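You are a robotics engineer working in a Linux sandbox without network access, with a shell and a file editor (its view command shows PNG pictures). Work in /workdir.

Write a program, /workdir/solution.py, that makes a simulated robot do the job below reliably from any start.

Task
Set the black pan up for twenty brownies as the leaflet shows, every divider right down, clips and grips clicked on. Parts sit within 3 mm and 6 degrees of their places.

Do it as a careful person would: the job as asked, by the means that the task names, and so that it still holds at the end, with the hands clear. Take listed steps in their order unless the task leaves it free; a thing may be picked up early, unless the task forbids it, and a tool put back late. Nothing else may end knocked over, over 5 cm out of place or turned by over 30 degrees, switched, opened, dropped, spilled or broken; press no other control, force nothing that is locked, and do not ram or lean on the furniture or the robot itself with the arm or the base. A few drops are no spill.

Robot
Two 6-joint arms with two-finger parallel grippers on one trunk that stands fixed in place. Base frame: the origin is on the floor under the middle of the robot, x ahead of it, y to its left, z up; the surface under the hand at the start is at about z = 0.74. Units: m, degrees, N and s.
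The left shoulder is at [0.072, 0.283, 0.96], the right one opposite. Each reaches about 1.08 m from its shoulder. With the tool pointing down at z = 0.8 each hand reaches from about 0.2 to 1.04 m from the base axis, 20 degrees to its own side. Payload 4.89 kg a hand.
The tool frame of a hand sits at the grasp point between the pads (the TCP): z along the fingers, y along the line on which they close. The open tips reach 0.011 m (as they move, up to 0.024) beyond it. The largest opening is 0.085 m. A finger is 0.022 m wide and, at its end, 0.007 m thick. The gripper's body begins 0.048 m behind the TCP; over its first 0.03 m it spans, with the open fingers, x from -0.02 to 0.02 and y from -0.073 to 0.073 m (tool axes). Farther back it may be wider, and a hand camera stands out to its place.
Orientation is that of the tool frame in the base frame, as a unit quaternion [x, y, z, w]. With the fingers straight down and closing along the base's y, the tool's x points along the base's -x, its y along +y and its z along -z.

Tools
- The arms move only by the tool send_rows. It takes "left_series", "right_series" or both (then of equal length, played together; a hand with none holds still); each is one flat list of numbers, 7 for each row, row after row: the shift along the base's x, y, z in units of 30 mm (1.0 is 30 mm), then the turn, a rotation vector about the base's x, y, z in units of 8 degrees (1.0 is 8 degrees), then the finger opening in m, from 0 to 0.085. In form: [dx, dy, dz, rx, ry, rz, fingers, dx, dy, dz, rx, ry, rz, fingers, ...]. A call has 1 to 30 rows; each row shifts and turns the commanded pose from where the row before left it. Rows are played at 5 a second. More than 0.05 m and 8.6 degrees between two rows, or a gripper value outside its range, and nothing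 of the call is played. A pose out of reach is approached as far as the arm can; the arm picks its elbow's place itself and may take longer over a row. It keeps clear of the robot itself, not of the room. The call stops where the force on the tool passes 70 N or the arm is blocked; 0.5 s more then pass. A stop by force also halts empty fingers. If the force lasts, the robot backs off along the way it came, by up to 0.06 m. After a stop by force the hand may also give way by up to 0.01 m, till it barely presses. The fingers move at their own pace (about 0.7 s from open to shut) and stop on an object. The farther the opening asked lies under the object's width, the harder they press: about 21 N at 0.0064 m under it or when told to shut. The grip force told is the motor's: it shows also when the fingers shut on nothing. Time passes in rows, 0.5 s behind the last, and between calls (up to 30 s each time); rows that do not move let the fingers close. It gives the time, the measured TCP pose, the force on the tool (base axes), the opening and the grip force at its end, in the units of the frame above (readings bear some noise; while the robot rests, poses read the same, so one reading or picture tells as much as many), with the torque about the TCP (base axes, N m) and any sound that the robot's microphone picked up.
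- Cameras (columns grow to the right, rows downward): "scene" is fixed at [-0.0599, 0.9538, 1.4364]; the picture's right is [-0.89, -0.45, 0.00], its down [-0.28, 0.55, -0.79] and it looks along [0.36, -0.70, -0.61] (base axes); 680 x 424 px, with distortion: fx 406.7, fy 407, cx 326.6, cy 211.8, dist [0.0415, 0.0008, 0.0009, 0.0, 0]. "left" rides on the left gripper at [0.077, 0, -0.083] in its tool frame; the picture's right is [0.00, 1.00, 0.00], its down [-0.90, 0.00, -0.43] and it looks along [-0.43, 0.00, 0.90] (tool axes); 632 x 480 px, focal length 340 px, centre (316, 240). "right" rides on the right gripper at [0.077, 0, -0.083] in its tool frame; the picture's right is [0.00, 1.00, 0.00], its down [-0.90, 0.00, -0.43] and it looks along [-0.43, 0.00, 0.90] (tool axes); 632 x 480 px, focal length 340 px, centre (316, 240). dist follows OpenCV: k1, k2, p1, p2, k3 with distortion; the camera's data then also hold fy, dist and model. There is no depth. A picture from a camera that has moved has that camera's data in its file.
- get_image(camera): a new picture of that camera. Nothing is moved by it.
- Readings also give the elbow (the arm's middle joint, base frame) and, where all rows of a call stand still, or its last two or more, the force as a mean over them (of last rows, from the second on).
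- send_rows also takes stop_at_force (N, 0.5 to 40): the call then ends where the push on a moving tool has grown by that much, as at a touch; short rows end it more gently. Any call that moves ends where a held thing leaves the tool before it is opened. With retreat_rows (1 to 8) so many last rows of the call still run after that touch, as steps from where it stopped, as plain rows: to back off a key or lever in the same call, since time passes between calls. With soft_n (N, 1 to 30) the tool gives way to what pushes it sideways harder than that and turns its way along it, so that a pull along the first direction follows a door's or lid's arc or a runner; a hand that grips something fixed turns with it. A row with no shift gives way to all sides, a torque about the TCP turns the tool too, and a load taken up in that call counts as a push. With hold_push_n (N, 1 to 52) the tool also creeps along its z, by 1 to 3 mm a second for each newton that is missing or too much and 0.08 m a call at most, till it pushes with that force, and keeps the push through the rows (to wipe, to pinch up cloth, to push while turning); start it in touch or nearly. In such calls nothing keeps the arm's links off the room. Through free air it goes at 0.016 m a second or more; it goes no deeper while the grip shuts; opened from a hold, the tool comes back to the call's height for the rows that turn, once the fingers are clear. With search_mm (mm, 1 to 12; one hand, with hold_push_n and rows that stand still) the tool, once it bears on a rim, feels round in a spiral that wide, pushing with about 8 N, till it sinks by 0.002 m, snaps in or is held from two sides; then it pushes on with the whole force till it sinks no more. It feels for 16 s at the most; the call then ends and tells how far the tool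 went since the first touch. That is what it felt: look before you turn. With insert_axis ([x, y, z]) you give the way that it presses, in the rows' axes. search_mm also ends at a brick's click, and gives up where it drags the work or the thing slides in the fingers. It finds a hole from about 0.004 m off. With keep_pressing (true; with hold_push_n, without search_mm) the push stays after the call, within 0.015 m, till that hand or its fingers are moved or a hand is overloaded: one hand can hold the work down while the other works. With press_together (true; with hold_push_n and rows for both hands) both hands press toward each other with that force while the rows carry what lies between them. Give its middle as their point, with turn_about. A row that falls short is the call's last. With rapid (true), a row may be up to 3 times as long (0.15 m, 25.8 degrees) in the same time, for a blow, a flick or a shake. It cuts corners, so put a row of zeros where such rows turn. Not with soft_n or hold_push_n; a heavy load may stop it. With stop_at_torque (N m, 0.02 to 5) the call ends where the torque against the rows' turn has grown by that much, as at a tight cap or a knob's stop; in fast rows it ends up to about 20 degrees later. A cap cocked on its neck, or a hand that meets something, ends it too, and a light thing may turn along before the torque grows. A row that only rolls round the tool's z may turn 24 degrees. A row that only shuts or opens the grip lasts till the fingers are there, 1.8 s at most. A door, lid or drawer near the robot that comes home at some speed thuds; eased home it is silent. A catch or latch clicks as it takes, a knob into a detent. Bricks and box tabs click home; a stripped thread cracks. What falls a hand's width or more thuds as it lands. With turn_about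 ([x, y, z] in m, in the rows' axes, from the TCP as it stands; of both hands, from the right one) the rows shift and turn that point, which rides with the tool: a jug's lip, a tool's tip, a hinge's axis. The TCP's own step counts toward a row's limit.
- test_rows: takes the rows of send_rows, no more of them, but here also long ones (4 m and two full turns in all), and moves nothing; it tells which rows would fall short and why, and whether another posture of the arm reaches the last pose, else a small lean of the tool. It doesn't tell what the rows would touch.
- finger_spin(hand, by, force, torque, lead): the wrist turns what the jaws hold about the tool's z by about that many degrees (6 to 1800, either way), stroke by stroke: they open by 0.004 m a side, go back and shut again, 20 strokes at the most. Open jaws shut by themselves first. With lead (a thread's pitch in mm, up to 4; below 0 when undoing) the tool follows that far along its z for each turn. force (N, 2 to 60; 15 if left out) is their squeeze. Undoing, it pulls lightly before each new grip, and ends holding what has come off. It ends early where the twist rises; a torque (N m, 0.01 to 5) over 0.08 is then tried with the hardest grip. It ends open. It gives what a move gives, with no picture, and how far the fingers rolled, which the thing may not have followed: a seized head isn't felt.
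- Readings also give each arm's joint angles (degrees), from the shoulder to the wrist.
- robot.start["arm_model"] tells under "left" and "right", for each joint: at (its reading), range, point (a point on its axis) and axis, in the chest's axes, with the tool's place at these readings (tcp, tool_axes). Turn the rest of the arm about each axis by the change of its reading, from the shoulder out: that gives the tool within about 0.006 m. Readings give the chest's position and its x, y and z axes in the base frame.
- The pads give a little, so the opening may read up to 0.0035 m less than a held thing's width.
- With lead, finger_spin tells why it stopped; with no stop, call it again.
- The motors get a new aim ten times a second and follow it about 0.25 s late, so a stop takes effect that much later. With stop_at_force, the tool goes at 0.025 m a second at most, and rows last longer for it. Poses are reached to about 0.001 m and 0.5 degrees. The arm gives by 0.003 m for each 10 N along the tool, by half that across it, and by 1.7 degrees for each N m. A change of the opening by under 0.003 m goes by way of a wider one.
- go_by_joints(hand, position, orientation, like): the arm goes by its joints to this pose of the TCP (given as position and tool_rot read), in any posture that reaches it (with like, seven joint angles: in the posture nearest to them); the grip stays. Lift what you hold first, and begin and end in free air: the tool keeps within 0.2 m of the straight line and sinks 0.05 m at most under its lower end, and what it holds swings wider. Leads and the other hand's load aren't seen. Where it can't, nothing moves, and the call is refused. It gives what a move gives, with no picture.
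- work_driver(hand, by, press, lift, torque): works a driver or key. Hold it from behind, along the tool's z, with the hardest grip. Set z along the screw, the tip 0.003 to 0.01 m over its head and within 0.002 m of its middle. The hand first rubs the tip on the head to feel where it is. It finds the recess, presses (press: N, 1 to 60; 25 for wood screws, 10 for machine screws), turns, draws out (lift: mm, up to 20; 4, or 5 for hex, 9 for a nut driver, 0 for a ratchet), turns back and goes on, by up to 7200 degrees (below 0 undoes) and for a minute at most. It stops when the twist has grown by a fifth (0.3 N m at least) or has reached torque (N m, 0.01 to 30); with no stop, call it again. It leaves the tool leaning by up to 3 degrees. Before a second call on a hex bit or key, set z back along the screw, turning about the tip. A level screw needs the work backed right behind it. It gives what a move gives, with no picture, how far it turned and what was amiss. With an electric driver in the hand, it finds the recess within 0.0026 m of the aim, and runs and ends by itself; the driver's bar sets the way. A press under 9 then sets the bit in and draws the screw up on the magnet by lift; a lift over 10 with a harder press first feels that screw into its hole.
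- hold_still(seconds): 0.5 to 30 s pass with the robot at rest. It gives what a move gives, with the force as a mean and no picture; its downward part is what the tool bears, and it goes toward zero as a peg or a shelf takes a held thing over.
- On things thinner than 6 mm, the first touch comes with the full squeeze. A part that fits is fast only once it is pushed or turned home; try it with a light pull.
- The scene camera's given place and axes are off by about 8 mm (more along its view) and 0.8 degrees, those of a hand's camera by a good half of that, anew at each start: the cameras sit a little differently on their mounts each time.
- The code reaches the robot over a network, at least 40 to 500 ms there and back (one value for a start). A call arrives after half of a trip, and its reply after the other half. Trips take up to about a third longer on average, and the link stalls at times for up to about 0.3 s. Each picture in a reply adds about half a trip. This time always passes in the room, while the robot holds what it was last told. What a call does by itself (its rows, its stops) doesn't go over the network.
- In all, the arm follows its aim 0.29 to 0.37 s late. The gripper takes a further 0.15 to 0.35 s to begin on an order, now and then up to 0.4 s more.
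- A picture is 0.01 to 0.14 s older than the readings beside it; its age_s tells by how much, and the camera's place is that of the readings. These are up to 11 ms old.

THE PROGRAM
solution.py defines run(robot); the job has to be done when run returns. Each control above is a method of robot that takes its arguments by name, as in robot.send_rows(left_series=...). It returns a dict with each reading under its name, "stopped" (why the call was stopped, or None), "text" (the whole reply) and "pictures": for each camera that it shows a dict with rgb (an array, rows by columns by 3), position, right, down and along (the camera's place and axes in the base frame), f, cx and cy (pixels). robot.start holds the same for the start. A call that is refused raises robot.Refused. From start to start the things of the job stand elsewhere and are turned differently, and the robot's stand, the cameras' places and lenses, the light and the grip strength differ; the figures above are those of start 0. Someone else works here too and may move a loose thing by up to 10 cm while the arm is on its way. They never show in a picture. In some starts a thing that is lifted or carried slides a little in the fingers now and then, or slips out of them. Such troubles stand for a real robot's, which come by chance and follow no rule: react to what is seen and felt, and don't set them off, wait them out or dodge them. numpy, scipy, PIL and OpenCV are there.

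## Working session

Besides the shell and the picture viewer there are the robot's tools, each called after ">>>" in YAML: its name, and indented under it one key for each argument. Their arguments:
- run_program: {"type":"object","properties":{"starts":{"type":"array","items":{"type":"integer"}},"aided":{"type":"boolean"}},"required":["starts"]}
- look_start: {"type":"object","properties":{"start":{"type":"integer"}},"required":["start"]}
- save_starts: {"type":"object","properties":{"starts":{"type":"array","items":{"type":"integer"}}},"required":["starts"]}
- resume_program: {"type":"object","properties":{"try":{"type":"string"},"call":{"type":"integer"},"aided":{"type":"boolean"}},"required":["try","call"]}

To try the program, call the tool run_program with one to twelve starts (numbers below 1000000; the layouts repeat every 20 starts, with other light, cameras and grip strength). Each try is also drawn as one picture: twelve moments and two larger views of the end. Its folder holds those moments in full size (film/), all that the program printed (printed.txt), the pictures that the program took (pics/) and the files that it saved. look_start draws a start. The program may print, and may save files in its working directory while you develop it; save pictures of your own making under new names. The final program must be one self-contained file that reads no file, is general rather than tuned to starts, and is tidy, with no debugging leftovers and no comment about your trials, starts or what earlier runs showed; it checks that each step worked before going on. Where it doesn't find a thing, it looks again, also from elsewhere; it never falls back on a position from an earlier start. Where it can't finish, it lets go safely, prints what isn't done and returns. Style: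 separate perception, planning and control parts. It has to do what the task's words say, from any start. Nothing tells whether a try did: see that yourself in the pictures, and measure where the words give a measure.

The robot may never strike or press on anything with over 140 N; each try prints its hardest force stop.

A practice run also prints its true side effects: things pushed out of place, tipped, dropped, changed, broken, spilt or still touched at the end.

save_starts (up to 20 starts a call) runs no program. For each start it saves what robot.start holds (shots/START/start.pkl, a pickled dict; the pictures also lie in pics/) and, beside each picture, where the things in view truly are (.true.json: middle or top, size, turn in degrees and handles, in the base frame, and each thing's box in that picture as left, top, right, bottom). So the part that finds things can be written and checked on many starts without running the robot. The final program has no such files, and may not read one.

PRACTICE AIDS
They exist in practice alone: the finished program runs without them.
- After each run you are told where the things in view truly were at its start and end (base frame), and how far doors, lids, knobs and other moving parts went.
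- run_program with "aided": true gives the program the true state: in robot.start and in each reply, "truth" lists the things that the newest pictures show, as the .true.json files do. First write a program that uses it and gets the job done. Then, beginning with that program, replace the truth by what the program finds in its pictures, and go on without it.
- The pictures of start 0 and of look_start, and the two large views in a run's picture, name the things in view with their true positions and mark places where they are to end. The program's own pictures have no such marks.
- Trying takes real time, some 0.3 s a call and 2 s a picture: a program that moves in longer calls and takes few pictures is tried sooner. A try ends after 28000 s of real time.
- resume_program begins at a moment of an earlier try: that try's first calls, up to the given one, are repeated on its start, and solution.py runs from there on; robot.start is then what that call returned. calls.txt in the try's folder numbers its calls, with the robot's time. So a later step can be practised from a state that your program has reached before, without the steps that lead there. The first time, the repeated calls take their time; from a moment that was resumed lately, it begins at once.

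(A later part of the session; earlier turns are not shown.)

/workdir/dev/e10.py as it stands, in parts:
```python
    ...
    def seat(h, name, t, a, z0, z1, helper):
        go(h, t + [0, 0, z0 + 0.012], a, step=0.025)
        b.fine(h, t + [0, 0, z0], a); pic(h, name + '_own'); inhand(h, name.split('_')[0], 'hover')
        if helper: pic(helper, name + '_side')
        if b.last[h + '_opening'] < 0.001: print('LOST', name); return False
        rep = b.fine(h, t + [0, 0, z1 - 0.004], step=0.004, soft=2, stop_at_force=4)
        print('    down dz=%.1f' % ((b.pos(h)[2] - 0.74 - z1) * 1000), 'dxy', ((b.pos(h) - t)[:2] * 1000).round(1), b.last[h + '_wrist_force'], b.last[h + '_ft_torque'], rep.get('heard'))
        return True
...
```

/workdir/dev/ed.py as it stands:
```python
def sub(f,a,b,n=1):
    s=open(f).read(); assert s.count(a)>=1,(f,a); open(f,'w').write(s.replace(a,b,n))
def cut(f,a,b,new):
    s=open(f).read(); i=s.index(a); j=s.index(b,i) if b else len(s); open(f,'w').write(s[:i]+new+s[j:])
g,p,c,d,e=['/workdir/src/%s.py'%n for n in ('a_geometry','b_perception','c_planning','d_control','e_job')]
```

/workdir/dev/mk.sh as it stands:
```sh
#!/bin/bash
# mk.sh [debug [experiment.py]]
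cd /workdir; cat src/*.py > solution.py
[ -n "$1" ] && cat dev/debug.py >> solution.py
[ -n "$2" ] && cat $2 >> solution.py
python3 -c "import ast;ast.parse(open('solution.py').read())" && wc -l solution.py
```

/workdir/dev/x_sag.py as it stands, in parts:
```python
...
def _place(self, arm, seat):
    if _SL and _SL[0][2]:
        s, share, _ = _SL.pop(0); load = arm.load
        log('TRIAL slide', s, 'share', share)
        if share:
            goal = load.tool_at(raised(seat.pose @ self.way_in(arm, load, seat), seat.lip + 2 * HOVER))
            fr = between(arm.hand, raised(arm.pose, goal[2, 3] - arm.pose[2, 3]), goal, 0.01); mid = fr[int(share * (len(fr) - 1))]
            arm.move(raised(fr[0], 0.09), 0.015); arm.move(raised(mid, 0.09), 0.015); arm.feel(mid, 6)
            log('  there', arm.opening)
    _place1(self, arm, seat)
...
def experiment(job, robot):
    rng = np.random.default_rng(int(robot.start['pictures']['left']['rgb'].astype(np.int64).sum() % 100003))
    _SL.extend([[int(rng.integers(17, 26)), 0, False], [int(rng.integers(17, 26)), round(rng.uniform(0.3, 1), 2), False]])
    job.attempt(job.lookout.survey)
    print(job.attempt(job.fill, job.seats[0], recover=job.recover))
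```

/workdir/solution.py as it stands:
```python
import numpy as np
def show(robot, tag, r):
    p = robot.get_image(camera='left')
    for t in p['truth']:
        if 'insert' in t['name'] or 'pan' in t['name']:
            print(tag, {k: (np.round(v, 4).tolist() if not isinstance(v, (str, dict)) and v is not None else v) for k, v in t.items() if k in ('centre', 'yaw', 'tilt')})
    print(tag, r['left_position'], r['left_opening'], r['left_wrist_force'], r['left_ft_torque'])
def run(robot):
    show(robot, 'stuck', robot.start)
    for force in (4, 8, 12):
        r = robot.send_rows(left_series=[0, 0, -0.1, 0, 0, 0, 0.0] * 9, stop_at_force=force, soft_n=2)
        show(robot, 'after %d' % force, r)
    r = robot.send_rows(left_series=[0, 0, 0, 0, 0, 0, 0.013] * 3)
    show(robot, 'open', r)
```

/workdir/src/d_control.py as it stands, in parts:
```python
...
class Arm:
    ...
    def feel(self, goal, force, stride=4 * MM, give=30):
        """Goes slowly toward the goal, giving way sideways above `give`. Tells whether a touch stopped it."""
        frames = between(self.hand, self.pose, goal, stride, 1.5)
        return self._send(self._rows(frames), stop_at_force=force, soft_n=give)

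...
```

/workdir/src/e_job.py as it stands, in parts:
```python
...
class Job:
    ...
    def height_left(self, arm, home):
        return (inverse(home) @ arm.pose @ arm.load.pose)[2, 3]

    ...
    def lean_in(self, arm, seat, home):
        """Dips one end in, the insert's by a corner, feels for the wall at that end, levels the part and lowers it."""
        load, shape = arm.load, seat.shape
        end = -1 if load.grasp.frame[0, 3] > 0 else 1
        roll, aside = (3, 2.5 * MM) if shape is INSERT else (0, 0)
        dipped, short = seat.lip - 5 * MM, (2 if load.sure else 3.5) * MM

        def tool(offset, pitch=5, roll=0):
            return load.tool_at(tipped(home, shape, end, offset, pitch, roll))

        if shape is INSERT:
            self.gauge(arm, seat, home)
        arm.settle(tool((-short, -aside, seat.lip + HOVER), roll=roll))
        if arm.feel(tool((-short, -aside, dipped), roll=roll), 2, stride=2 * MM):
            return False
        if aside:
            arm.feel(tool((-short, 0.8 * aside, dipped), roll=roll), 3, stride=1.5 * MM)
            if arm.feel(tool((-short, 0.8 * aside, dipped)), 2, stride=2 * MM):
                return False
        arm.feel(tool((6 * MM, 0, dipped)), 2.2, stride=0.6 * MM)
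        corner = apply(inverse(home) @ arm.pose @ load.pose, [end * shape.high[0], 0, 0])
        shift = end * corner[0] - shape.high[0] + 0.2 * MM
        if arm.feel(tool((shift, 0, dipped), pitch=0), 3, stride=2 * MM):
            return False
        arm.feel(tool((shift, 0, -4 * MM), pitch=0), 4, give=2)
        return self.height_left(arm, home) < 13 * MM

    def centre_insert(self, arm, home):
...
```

```bash
cd /workdir; python3 - <<'E'
exec(open('/workdir/dev/ed.py').read())
sub(e, """        arm.feel(tool((shift, 0, -4 * MM), pitch=0), 4, give=2)
        return self.height_left(arm, home) < 13 * MM
""", """        bottom = tool((shift, 0, -4 * MM), pitch=0)
        arm.feel(bottom, 4, give=2)
        rubbing = shape is INSERT and 6 * MM < self.height_left(arm, home) < seat.lip - 12 * MM
        if rubbing:
            arm.feel(bottom, 8, give=2)
        return self.height_left(arm, home) < 13 * MM
""")
E
sed -i 's/arm.move(raised(fr\[0\], 0.09), 0.015); arm.move(raised(mid, 0.09), 0.015); arm.feel(mid, 6)/arm.feel(raised(fr[0], 0.05), 6); arm.feel(raised(mid, 0.05), 6); arm.feel(mid, 6)/; s/rng.integers(17, 26)), 0, False/rng.integers(12, 21)), 0, False/' dev/x_sag.py; dev/mk.sh d dev/x_sag.py
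```

```text
1900 solution.py
```

>>> run_program:
  starts: [25,30,44,48,50,53]
  aided: true

```text
start 25: the program ran to its end; ended at 284 s after 155 calls; force stops 0; side effects: none; picture: runs/042_start25/film.png
truly, at the start (base frame, m): square-cornered baking pan middle [0.446, 0.125, 0.768], turned -93.0 degrees; lifting insert middle [0.449, 0.552, 0.78], turned 104.0 degrees; long divider middle [0.362, -0.202, 0.768], turned -88.0 degrees; long divider middle [0.395, -0.2, 0.768], turned -88.0 degrees; long divider middle [0.428, -0.199, 0.768], turned -88.0 degrees; short divider middle [0.23, -0.207, 0.768], turned -88.0 degrees; short divider middle [0.263, -0.206, 0.768], turned -88.0 degrees; short divider middle [0.296, -0.204, 0.768], turned -88.0 degrees; short divider middle [0.329, -0.203, 0.768], turned -88.0 degrees; rim clip middle [0.283, 0.193, 0.748], turned -77.0 degrees; handle grip middle [0.371, 0.378, 0.749], turned -101.0 degrees; rim clip middle [0.274, 0.077, 0.748], turned -139.0 degrees; handle grip middle [0.266, -0.06, 0.749], turned -100.0 degrees; leaflet middle [0.744, 0.053, 0.873], turned -95.0 degrees; strip holder middle [0.329, -0.203, 0.751], turned -88.0 degrees
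truly, at the end (base frame, m): square-cornered baking pan middle [0.446, 0.125, 0.768], turned -93.0 degrees; lifting insert middle [0.446, 0.125, 0.787], turned 87.0 degrees; long divider middle [0.362, -0.202, 0.768], turned -88.0 degrees; long divider middle [0.395, -0.2, 0.768], turned -88.0 degrees; long divider middle [0.428, -0.199, 0.768], turned -88.0 degrees; short divider middle [0.23, -0.207, 0.768], turned -88.0 degrees; short divider middle [0.263, -0.206, 0.768], turned -88.0 degrees; short divider middle [0.296, -0.204, 0.768], turned -88.0 degrees; short divider middle [0.329, -0.203, 0.768], turned -88.0 degrees; rim clip middle [0.283, 0.193, 0.748], turned -77.0 degrees; handle grip middle [0.371, 0.378, 0.749], turned -101.0 degrees; rim clip middle [0.274, 0.077, 0.748], turned -139.0 degrees; handle grip middle [0.266, -0.06, 0.749], turned -100.0 degrees; leaflet middle [0.744, 0.053, 0.873], turned -95.0 degrees; strip holder middle [0.329, -0.203, 0.751], turned -88.0 degrees
Setback: the insert has shifted in the fingers
Setback: the insert is not where it was
True

start 30: the program ran to its end; ended at 356 s after 199 calls; force stops 0; side effects: none; picture: runs/042_start30/film.png
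truly, at the start (base frame, m): square-cornered baking pan middle [0.497, 0.207, 0.768], turned -91.0 degrees; lifting insert middle [0.484, 0.579, 0.78], turned -170.0 degrees; long divider middle [0.615, -0.153, 0.768], turned -83.0 degrees; long divider middle [0.648, -0.149, 0.768], turned -83.0 degrees; long divider middle [0.681, -0.145, 0.768], turned -83.0 degrees; short divider middle [0.484, -0.168, 0.768], turned -83.0 degrees; short divider middle [0.517, -0.164, 0.768], turned -83.0 degrees; short divider middle [0.55, -0.16, 0.768], turned -83.0 degrees; short divider middle [0.582, -0.157, 0.768], turned -83.0 degrees; rim clip middle [0.354, 0.266, 0.748], turned -110.0 degrees; handle grip middle [0.431, 0.423, 0.749], turned 96.0 degrees; rim clip middle [0.309, 0.162, 0.748], turned -17.0 degrees; handle grip middle [0.369, -0.059, 0.749], turned 143.0 degrees; leaflet middle [0.737, 0.237, 0.873], turned -87.0 degrees; strip holder middle [0.582, -0.157, 0.751], turned -83.0 degrees
truly, at the end (base frame, m): square-cornered baking pan middle [0.497, 0.207, 0.768], turned -91.0 degrees; lifting insert middle [0.497, 0.205, 0.787], turned 89.0 degrees; long divider middle [0.615, -0.153, 0.768], turned -83.0 degrees; long divider middle [0.648, -0.149, 0.768], turned -83.0 degrees; long divider middle [0.681, -0.145, 0.768], turned -83.0 degrees; short divider middle [0.484, -0.168, 0.768], turned -83.0 degrees; short divider middle [0.517, -0.164, 0.768], turned -83.0 degrees; short divider middle [0.55, -0.16, 0.768], turned -83.0 degrees; short divider middle [0.582, -0.157, 0.768], turned -83.0 degrees; rim clip middle [0.354, 0.266, 0.748], turned -110.0 degrees; handle grip middle [0.431, 0.423, 0.749], turned 96.0 degrees; rim clip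 middle [0.309, 0.162, 0.748], turned -17.0 degrees; handle grip middle [0.369, -0.059, 0.749], turned 143.0 degrees; leaflet middle [0.737, 0.237, 0.873], turned -87.0 degrees; strip holder middle [0.582, -0.157, 0.751], turned -83.0 degrees
Setback: the insert has shifted in the fingers
Setback: the insert has to be taken afresh
True

start 44: the program ran to its end; ended at 159 s after 89 calls; force stops 0; side effects: none; picture: runs/042_start44/film.png
truly, at the start (base frame, m): square-cornered baking pan middle [0.59, 0.146, 0.768], turned -95.0 degrees; lifting insert middle [0.577, 0.445, 0.78], turned 173.0 degrees; long divider middle [0.588, -0.231, 0.768], turned -102.0 degrees; long divider middle [0.621, -0.238, 0.768], turned -102.0 degrees; long divider middle [0.653, -0.245, 0.768], turned -102.0 degrees; short divider middle [0.459, -0.202, 0.768], turned -102.0 degrees; short divider middle [0.492, -0.209, 0.768], turned -102.0 degrees; short divider middle [0.524, -0.216, 0.768], turned -102.0 degrees; short divider middle [0.556, -0.224, 0.768], turned -102.0 degrees; rim clip middle [0.368, 0.081, 0.748], turned -2.0 degrees; handle grip middle [0.348, 0.307, 0.749], turned -86.0 degrees; rim clip middle [0.422, -0.005, 0.748], turned -112.0 degrees; handle grip middle [0.355, -0.078, 0.749], turned 10.0 degrees; strip holder middle [0.556, -0.224, 0.751], turned -102.0 degrees; leaflet middle [0.848, 0.118, 0.873], turned -90.0 degrees
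truly, at the end (base frame, m): square-cornered baking pan middle [0.59, 0.146, 0.768], turned -95.0 degrees; lifting insert middle [0.59, 0.145, 0.787], turned 85.0 degrees; long divider middle [0.588, -0.231, 0.768], turned -102.0 degrees; long divider middle [0.621, -0.238, 0.768], turned -102.0 degrees; long divider middle [0.653, -0.245, 0.768], turned -102.0 degrees; short divider middle [0.459, -0.202, 0.768], turned -102.0 degrees; short divider middle [0.492, -0.209, 0.768], turned -102.0 degrees; short divider middle [0.524, -0.216, 0.768], turned -102.0 degrees; short divider middle [0.556, -0.224, 0.768], turned -102.0 degrees; rim clip middle [0.368, 0.081, 0.748], turned -2.0 degrees; handle grip middle [0.348, 0.307, 0.749], turned -86.0 degrees; rim clip middle [0.422, -0.005, 0.748], turned -112.0 degrees; handle grip middle [0.355, -0.078, 0.749], turned 10.0 degrees; leaflet middle [0.848, 0.118, 0.873], turned -90.0 degrees; strip holder middle [0.556, -0.224, 0.751], turned -102.0 degrees
True

start 48: the program ran to its end; ended at 169 s after 88 calls; force stops 0; side effects: none; picture: runs/042_start48/film.png
truly, at the start (base frame, m): square-cornered baking pan middle [0.475, 0.224, 0.768], turned -81.0 degrees; lifting insert middle [0.429, 0.635, 0.78], turned -123.0 degrees; long divider middle [0.454, -0.115, 0.768], turned -79.0 degrees; long divider middle [0.487, -0.109, 0.768], turned -79.0 degrees; long divider middle [0.519, -0.102, 0.768], turned -79.0 degrees; short divider middle [0.325, -0.141, 0.768], turned -79.0 degrees; short divider middle [0.357, -0.135, 0.768], turned -79.0 degrees; short divider middle [0.39, -0.128, 0.768], turned -79.0 degrees; short divider middle [0.422, -0.122, 0.768], turned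 -79.0 degrees; rim clip middle [0.259, 0.251, 0.748], turned -120.0 degrees; handle grip middle [0.277, 0.401, 0.749], turned 65.0 degrees; rim clip middle [0.264, 0.13, 0.748], turned -61.0 degrees; handle grip middle [0.246, 0.048, 0.749], turned 87.0 degrees; leaflet middle [0.723, 0.181, 0.873], turned -89.0 degrees; strip holder middle [0.422, -0.122, 0.751], turned -79.0 degrees
truly, at the end (base frame, m): square-cornered baking pan middle [0.475, 0.224, 0.768], turned -81.0 degrees; lifting insert middle [0.475, 0.223, 0.787], turned -81.0 degrees; long divider middle [0.454, -0.115, 0.768], turned -79.0 degrees; long divider middle [0.487, -0.109, 0.768], turned -79.0 degrees; long divider middle [0.519, -0.102, 0.768], turned -79.0 degrees; short divider middle [0.325, -0.141, 0.768], turned -79.0 degrees; short divider middle [0.357, -0.135, 0.768], turned -79.0 degrees; short divider middle [0.39, -0.128, 0.768], turned -79.0 degrees; short divider middle [0.422, -0.122, 0.768], turned -79.0 degrees; rim clip middle [0.259, 0.251, 0.748], turned -120.0 degrees; handle grip middle [0.277, 0.401, 0.749], turned 65.0 degrees; rim clip middle [0.264, 0.13, 0.748], turned -61.0 degrees; handle grip middle [0.246, 0.048, 0.749], turned 87.0 degrees; leaflet middle [0.723, 0.181, 0.873], turned -89.0 degrees; strip holder middle [0.422, -0.122, 0.751], turned -79.0 degrees
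True

start 50: the program ran to its end; ended at 436 s after 197 calls; force stops 0; side effects: none; picture: runs/042_start50/film.png
truly, at the start (base frame, m): square-cornered baking pan middle [0.497, 0.207, 0.768], turned -91.0 degrees; lifting insert middle [0.484, 0.579, 0.78], turned -170.0 degrees; long divider middle [0.615, -0.152, 0.768], turned -83.0 degrees; long divider middle [0.648, -0.149, 0.768], turned -83.0 degrees; long divider middle [0.681, -0.145, 0.768], turned -83.0 degrees; short divider middle [0.484, -0.168, 0.768], turned -83.0 degrees; short divider middle [0.517, -0.164, 0.768], turned -83.0 degrees; short divider middle [0.55, -0.16, 0.768], turned -83.0 degrees; short divider middle [0.583, -0.156, 0.768], turned -83.0 degrees; rim clip middle [0.354, 0.266, 0.748], turned -110.0 degrees; handle grip middle [0.43, 0.423, 0.749], turned 96.0 degrees; rim clip middle [0.309, 0.162, 0.748], turned -17.0 degrees; handle grip middle [0.369, -0.059, 0.749], turned 143.0 degrees; leaflet middle [0.737, 0.237, 0.873], turned -87.0 degrees; strip holder middle [0.583, -0.156, 0.751], turned -83.0 degrees
truly, at the end (base frame, m): square-cornered baking pan middle [0.497, 0.207, 0.768], turned -91.0 degrees; lifting insert middle [0.496, 0.205, 0.787], turned 89.0 degrees; long divider middle [0.615, -0.152, 0.768], turned -83.0 degrees; long divider middle [0.648, -0.149, 0.768], turned -83.0 degrees; long divider middle [0.681, -0.145, 0.768], turned -83.0 degrees; short divider middle [0.484, -0.168, 0.768], turned -83.0 degrees; short divider middle [0.517, -0.164, 0.768], turned -83.0 degrees; short divider middle [0.55, -0.16, 0.768], turned -83.0 degrees; short divider middle [0.583, -0.156, 0.768], turned -83.0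 degrees; rim clip middle [0.354, 0.266, 0.748], turned -110.0 degrees; handle grip middle [0.43, 0.423, 0.749], turned 96.0 degrees; rim clip middle [0.309, 0.162, 0.748], turned -17.0 degrees; handle grip middle [0.369, -0.059, 0.749], turned 143.0 degrees; leaflet middle [0.737, 0.237, 0.873], turned -87.0 degrees; strip holder middle [0.583, -0.156, 0.751], turned -83.0 degrees
Setback: the insert has shifted in the fingers
Setback: the insert has to be taken afresh
True

start 53: the program ran to its end; ended at 194 s after 109 calls; force stops 0; side effects: none; picture: runs/042_start53/film.png
truly, at the start (base frame, m): square-cornered baking pan middle [0.516, 0.05, 0.768], turned -91.0 degrees; lifting insert middle [0.458, 0.436, 0.78], turned -17.0 degrees; long divider middle [0.566, -0.251, 0.768], turned -93.0 degrees; long divider middle [0.599, -0.253, 0.768], turned -93.0 degrees; long divider middle [0.632, -0.255, 0.768], turned -93.0 degrees; short divider middle [0.434, -0.243, 0.768], turned -93.0 degrees; short divider middle [0.467, -0.245, 0.768], turned -93.0 degrees; short divider middle [0.5, -0.247, 0.768], turned -93.0 degrees; short divider middle [0.533, -0.249, 0.768], turned -93.0 degrees; rim clip middle [0.342, 0.073, 0.748], turned 40.0 degrees; handle grip middle [0.342, 0.167, 0.749], turned -19.0 degrees; rim clip middle [0.323, -0.036, 0.748], turned -35.0 degrees; handle grip middle [0.306, -0.183, 0.749], turned 145.0 degrees; strip holder middle [0.533, -0.249, 0.751], turned -93.0 degrees; leaflet middle [0.784, 0.136, 0.873], turned -92.0 degrees
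truly, at the end (base frame, m): square-cornered baking pan middle [0.516, 0.05, 0.768], turned -91.0 degrees; lifting insert middle [0.517, 0.048, 0.787], turned -91.0 degrees; long divider middle [0.566, -0.251, 0.768], turned -93.0 degrees; long divider middle [0.599, -0.253, 0.768], turned -93.0 degrees; long divider middle [0.632, -0.255, 0.768], turned -93.0 degrees; short divider middle [0.434, -0.243, 0.768], turned -93.0 degrees; short divider middle [0.467, -0.245, 0.768], turned -93.0 degrees; short divider middle [0.5, -0.247, 0.768], turned -93.0 degrees; short divider middle [0.533, -0.249, 0.768], turned -93.0 degrees; rim clip middle [0.342, 0.073, 0.748], turned 40.0 degrees; handle grip middle [0.342, 0.167, 0.749], turned -19.0 degrees; rim clip middle [0.323, -0.036, 0.748], turned -35.0 degrees; handle grip middle [0.306, -0.183, 0.749], turned 145.0 degrees; leaflet middle [0.784, 0.136, 0.873], turned -92.0 degrees; strip holder middle [0.533, -0.249, 0.751], turned -93.0 degrees
True
```

```bash
cd /workdir; for s in 25 30 44 48 50 53; do echo == $s; cat runs/042_start$s/log.txt | cut -c1-150 | grep "TRIAL\|set_down\|SETB\|there\|gauge\|lean_in\|STOPP\|down at\|lose\|feel 8 True\|correct insert"; done
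```

```text
== 25
  90.5   correct insert True 0.97/276 [ 0.9  0.5  0.  -0.  -0.  -0.2] err [ 0.3  0.1 -0. ] yaw -0.3 tilt 0.0/0
 103.2 TRIAL slide 20 share 0
 105.6   set_down 0.0053 None [-0.3, 1.0, -3.9] [0.26, 0.03, 0.02]
 111.9 SETBACK in fill the insert has shifted in the fingers
 151.3   correct insert True 0.99/271 [-0.2  0.   0.  -0.  -0.  -0. ] err [ 0.2  0.1 -0. ] yaw -0.5 tilt 0.0/0
 159.2   lose insert 0.99/271 err [-52.8   0.1  -0. ] yaw -0.5 tilt 0.0/0
 159.2 SETBACK in lose the insert is not where it was
 205.9   correct insert True 0.97/272 [-0.2  0.2  0.  -0.  -0.  -0. ] err [ 0.5  0.2 -0. ] yaw -0.4 tilt 0.0/0
 216.2 TRIAL slide 19 share 0.87
 247.8   there 0.0034
 261.6   gauge -1.6150162101418175 0.0034
 278.5   lean_in True [-0.4  0.6  2.3  0.  -0.2 -0.1] 
 283.7   correct insert True 1.00/225 [-0.3  0.5  0.   0.  -0.  -0. ] err [-0.7 -0.5 -0. ] yaw -0.5 tilt 0.0/0
== 30
  87.3   correct insert True 0.97/271 [-1.3  0.3 -0.  -0.  -0.  -0.2] err [ 0.3  0.1 -0. ] yaw -0.2 tilt 0.0/0
  98.9 TRIAL slide 17 share 0
 134.2   set_down 0.0052 None [-0.3, 0.2, -2.1] [-0.16, 0.01, 0.07]
 138.3 SETBACK in fill the insert has shifted in the fingers
 242.3   down at [420.2 584.7 781.3]
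 242.3 SETBACK in fill the insert has to be taken afresh
 285.7   correct insert True 0.96/278 [-0.3 -0.2 -0.   0.  -0.   0. ] err [-0.  -0.1 -0. ] yaw -0.0 tilt 0.0/0
 297.4 TRIAL slide 17 share 0.74
 319.8   there 0.0038
 331.5   gauge -18.36466270250353 0.0038
 351.5     feel 8 True [-1.1  2.6 -3.6  0.2  0.   0. ] [-0.4, 0.6, -1.1] [0.04, -0.03, -0.04]
 351.5   lean_in True [ 2.3  1.1  0.1 -0.  -0.2 -0. ] 
 356.2   correct insert True 1.00/216 [ 1.4  0.6  0.  -0.   0.  -0. ] err [ 0.4  0.3 -0. ] yaw -0.4 tilt 0.0/0
== 44
  93.5   correct insert True 0.96/261 [ 0.3 -0.2 -0.  -0.  -0.  -0. ] err [-0.5  0.1 -0. ] yaw -0.0 tilt 0.0/0
 103.4 TRIAL slide 14 share 0
 136.5   gauge -14.844300993621856 0.0033
 154.1   lean_in True [-2.1  0.4  1.1  0.1  0.8  0. ] 
 159.3   correct insert True 1.00/211 [-1.3  0.1 -0.  -0.  -0.   0. ] err [-0.5 -0.6 -0. ] yaw -0.3 tilt 0.0/0
== 48
  94.7   correct insert True 1.00/253 [-0.3  0.5 -0.  -0.   0.   0. ] err [ 0.1 -0.6 -0. ] yaw 0.2 tilt 0.0/0
 106.0 TRIAL slide 15 share 0
 144.0   gauge -15.863940139638169 0.0032
 163.0   lean_in True [-2.2 -0.6  0.5 -0.1  0.7  0. ] 
 168.8   correct insert True 1.00/207 [-1.3  0.2  0.  -0.  -0.  -0. ] err [ 0.7  0.1 -0. ] yaw -0.2 tilt 0.0/0
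== 50
 112.6   correct insert True 0.98/274 [-0.3  0.1 -0.  -0.   0.  -0.1] err [ 0.4 -0.4 -0. ] yaw -0.2 tilt 0.0/0
 128.9 TRIAL slide 20 share 0
 152.3   set_down 0.0041 None [-0.4, -0.2, -2.7] [-0.17, -0.27, 0.0]
 157.9 SETBACK in fill the insert has shifted in the fingers
 249.3   down at [489.7 586.1 782. ]
 249.3 SETBACK in fill the insert has to be taken afresh
 303.5   correct insert True 0.96/269 [-0.3  0.3 -0.  -0.  -0.  -0. ] err [-0.6  0.3 -0. ] yaw 0.1 tilt 0.0/0
 320.0 TRIAL slide 18 share 0.77
 343.9   there 0.0032
 356.6   gauge -18.167917455972447 0.0032
 366.9   lean_in False [-1.2  0.8 54.8 -0.3  4.8 -0.4] 
 378.1   gauge -3.1182971364365484 0.0033
 395.2   lean_in False [ 3.9 -0.1 52.3 -0.2  3.7  0. ] 
 406.9   gauge 1.655233111172827 0.0033
 428.8     feel 8 True [-0.3  2.  -2.9  0.7 -0.2 -0. ] [-0.6, 0.9, -2.1] [0.14, 0.09, -0.01]
 428.8   lean_in True [ 2.1  0.5  0.3  0.2 -0.7  0. ] 
 435.3   correct insert True 1.00/222 [ 1.3 -0.2  0.   0.   0.  -0.1] err [ 0.8  0.4 -0. ] yaw -0.4 tilt 0.0/0
== 53
  91.3   correct insert True 0.91/256 [ 1.2  1.1 -0.  -0.  -0.  -0. ] err [-0.3  0.7  0. ] yaw -0.1 tilt 0.0/0
 102.8 TRIAL slide 16 share 0
 133.8   gauge -17.197981393431135 0.0032
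 144.7   lean_in False [ 1.4  1.1 54.7 -0.5 -4.9  0.3] 
 151.7   gauge -0.7408024199720975 0.0026
 161.2   lean_in False [ 1.  -0.2 56.4 -1.8 -4.9  0.3] 
 168.0   gauge 0.941255195163318 0.0033
 189.3     feel 8 True [-0.5  1.4 -3.3  0.5 -0.1 -0. ] [-0.6, 0.4, -1.5] [0.14, 0.0, 0.02]
 189.3   lean_in True [-2.3 -0.6  0.2 -0.1  0.5  0. ] 
 194.2   correct insert True 1.00/140 [-1.5 -1.   0.   0.  -0.  -0. ] err [ 0.1  0.7 -0. ] yaw 0.2 tilt 0.0/0
```

```bash
cd /workdir; dev/mk.sh; awk 'length>120{print FILENAME": "FNR}' solution.py; python3 -m pyflakes solution.py 2>&1 | head; python3 - <<'E'
import ast,re
src=open('/workdir/solution.py').read(); t=ast.parse(src)
names=[]
for n in ast.walk(t):
    if isinstance(n,(ast.FunctionDef,ast.ClassDef)): names.append(n.name)
for n in t.body:
    if isinstance(n,ast.Assign):
        for x in ast.walk(n.targets[0]):
            if isinstance(x,ast.Name): names.append(x.id)
print([n for n in set(names) if len(re.findall(r'\b'+n+r'\b',src))<2])
E
grep -n "open(\|truth\|print(" solution.py; sed -n 1,94p src/a_geometry.py; sed -n '260,320p' src/a_geometry.py
```

```text
1790 solution.py
python3.13: No module named pyflakes
[]
1757:                print('Setback:', setback)
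1786:        print('The pan is set up.' if done else 'Not done: ' + (', '.join(missing) or 'the last check'))
"""Sets the divided brownie pan up: insert, long and short dividers, rim clips, handle grips.

Parts of this file: geometry, perception, planning, control, and the job that ties them together.
Poses are 4 x 4 matrices in the base frame; lengths are metres and angles degrees.
"""
import functools
import itertools

import cv2
import numpy as np
from scipy.spatial.transform import Rotation

# ======================================================================================
# Geometry
# ======================================================================================

MM = 0.001
TABLE_Z, TABLE_NEAR_EDGE = 0.74, 0.18
HANDS = ('left', 'right')


def pose(x=0.0, y=0.0, z=0.0, yaw=0.0, pitch=0.0, roll=0.0):
    result = np.eye(4)
    result[:3, :3] = Rotation.from_euler('ZYX', [yaw, pitch, roll], degrees=True).as_matrix()
    result[:3, 3] = x, y, z
    return result


def twist(step):
    """The pose of a shift step[:3] and a rotation vector step[3:] (radians)."""
    result = np.eye(4)
    result[:3, :3] = Rotation.from_rotvec(step[3:]).as_matrix()
    result[:3, 3] = step[:3]
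    return result


def untwist(frame):
    return np.r_[frame[:3, 3], Rotation.from_matrix(frame[:3, :3]).as_rotvec()]


def inverse(frame):
    result = np.eye(4)
    result[:3, :3] = frame[:3, :3].T
    result[:3, 3] = -frame[:3, 3] @ frame[:3, :3]
    return result


def apply(frame, points):
    return np.asarray(points) @ frame[:3, :3].T + frame[:3, 3]


def raised(frame, height):
    return pose(z=height) @ frame


def heading(frame):
    return np.degrees(np.arctan2(frame[1, 0], frame[0, 0]))


def tilt(frame):
    return np.degrees(np.arccos(np.clip(frame[2, 2], -1, 1)))


def standing(frame):
    return tilt(frame) < 0.5 and abs(frame[2, 3] - TABLE_Z) < 0.5 * MM


def distance(a, b):
    return np.linalg.norm(a[:3, 3] - b[:3, 3])


def angle(a, b):
    return np.degrees(np.linalg.norm(untwist(inverse(a) @ b)[3:]))


def wrap(degrees, period=360.0):
    return (degrees + period / 2) % period - period / 2


HALF_TURN = pose(yaw=180)
FINGERS_DOWN = pose(pitch=180)


def box(x0, x1, y0, y1, z0, z1):
    """Low and high corner of a box that is given in millimetres."""
    return np.sort(np.array([[x0, y0, z0], [x1, y1, z1]]) * MM, axis=0)


def corners(boxes):
    pick = np.array(list(itertools.product((0, 1), repeat=3)))
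    return boxes[:, pick, np.arange(3)]


def lowest(boxes, frame):
class Thing:
    """A thing in the room. `on` is the thing that it sits in and moves with; a lost one has to be looked for."""

    def __init__(self, shape):
        self.shape, self.pose, self.on, self.lost = shape, None, None, True
        self.searches, self.failed_grasps = 0, []

    @property
    def middle(self):
        return apply(self.pose, self.shape.middle)

    @property
    def known(self):
        return not self.lost and (self.on is None or self.on.known)


class World:
    """Where the things are believed to be."""

    def __init__(self):
        shapes = [PAN, HOLDER, INSERT] + [LONG] * 3 + [SHORT] * 4 + [CLIP, GRIP] * 2 + [LEAFLET]
        self.things = [Thing(shape) for shape in shapes]
        self.pan, self.holder, self.insert, *_, self.leaflet = self.things
        self.worktop = None

    def note_worktop(self):
        """Takes the rectangle that the standing things span as a part of the table that is sure to be there."""
        points = np.vstack([apply(frame, shape.corners) for shape, frame in self.others() if standing(frame)])
        self.worktop = points.min(0)[:2], points.max(0)[:2]

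    def on_worktop(self, shape, frame):
        points = apply(frame, shape.corners)[:, :2]
        return (points > self.worktop[0]).all() and (points < self.worktop[1]).all()

    def put(self, thing, frame):
        for other in self.things:
            if other.on is thing:
                self.put(other, frame @ inverse(thing.pose) @ other.pose)
        thing.pose, thing.lost = frame, False

    def others(self, *without):
        return [(thing.shape, thing.pose) for thing in self.things if thing not in without and thing.known]

    def room(self, boxes, frame, *without):
        """At least how far the boxes are from the things, up to 5 cm."""
        points = apply(frame, corners(boxes).reshape(-1, 3))
        low, high, result = points.min(0), points.max(0), 0.05
        for shape, where in self.others(*without):
            theirs = apply(where, shape.corners)
            if max((theirs.min(0) - high).max(), (low - theirs.max(0)).max()) < result:
                result = min(result, gap(boxes, frame, shape.boxes, where))
        return result

    def clearance(self, boxes, frame, *without):
        """Like `room`, but the table counts too."""
        return min(self.room(boxes, frame, *without), lowest(boxes, frame) - TABLE_Z)
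```

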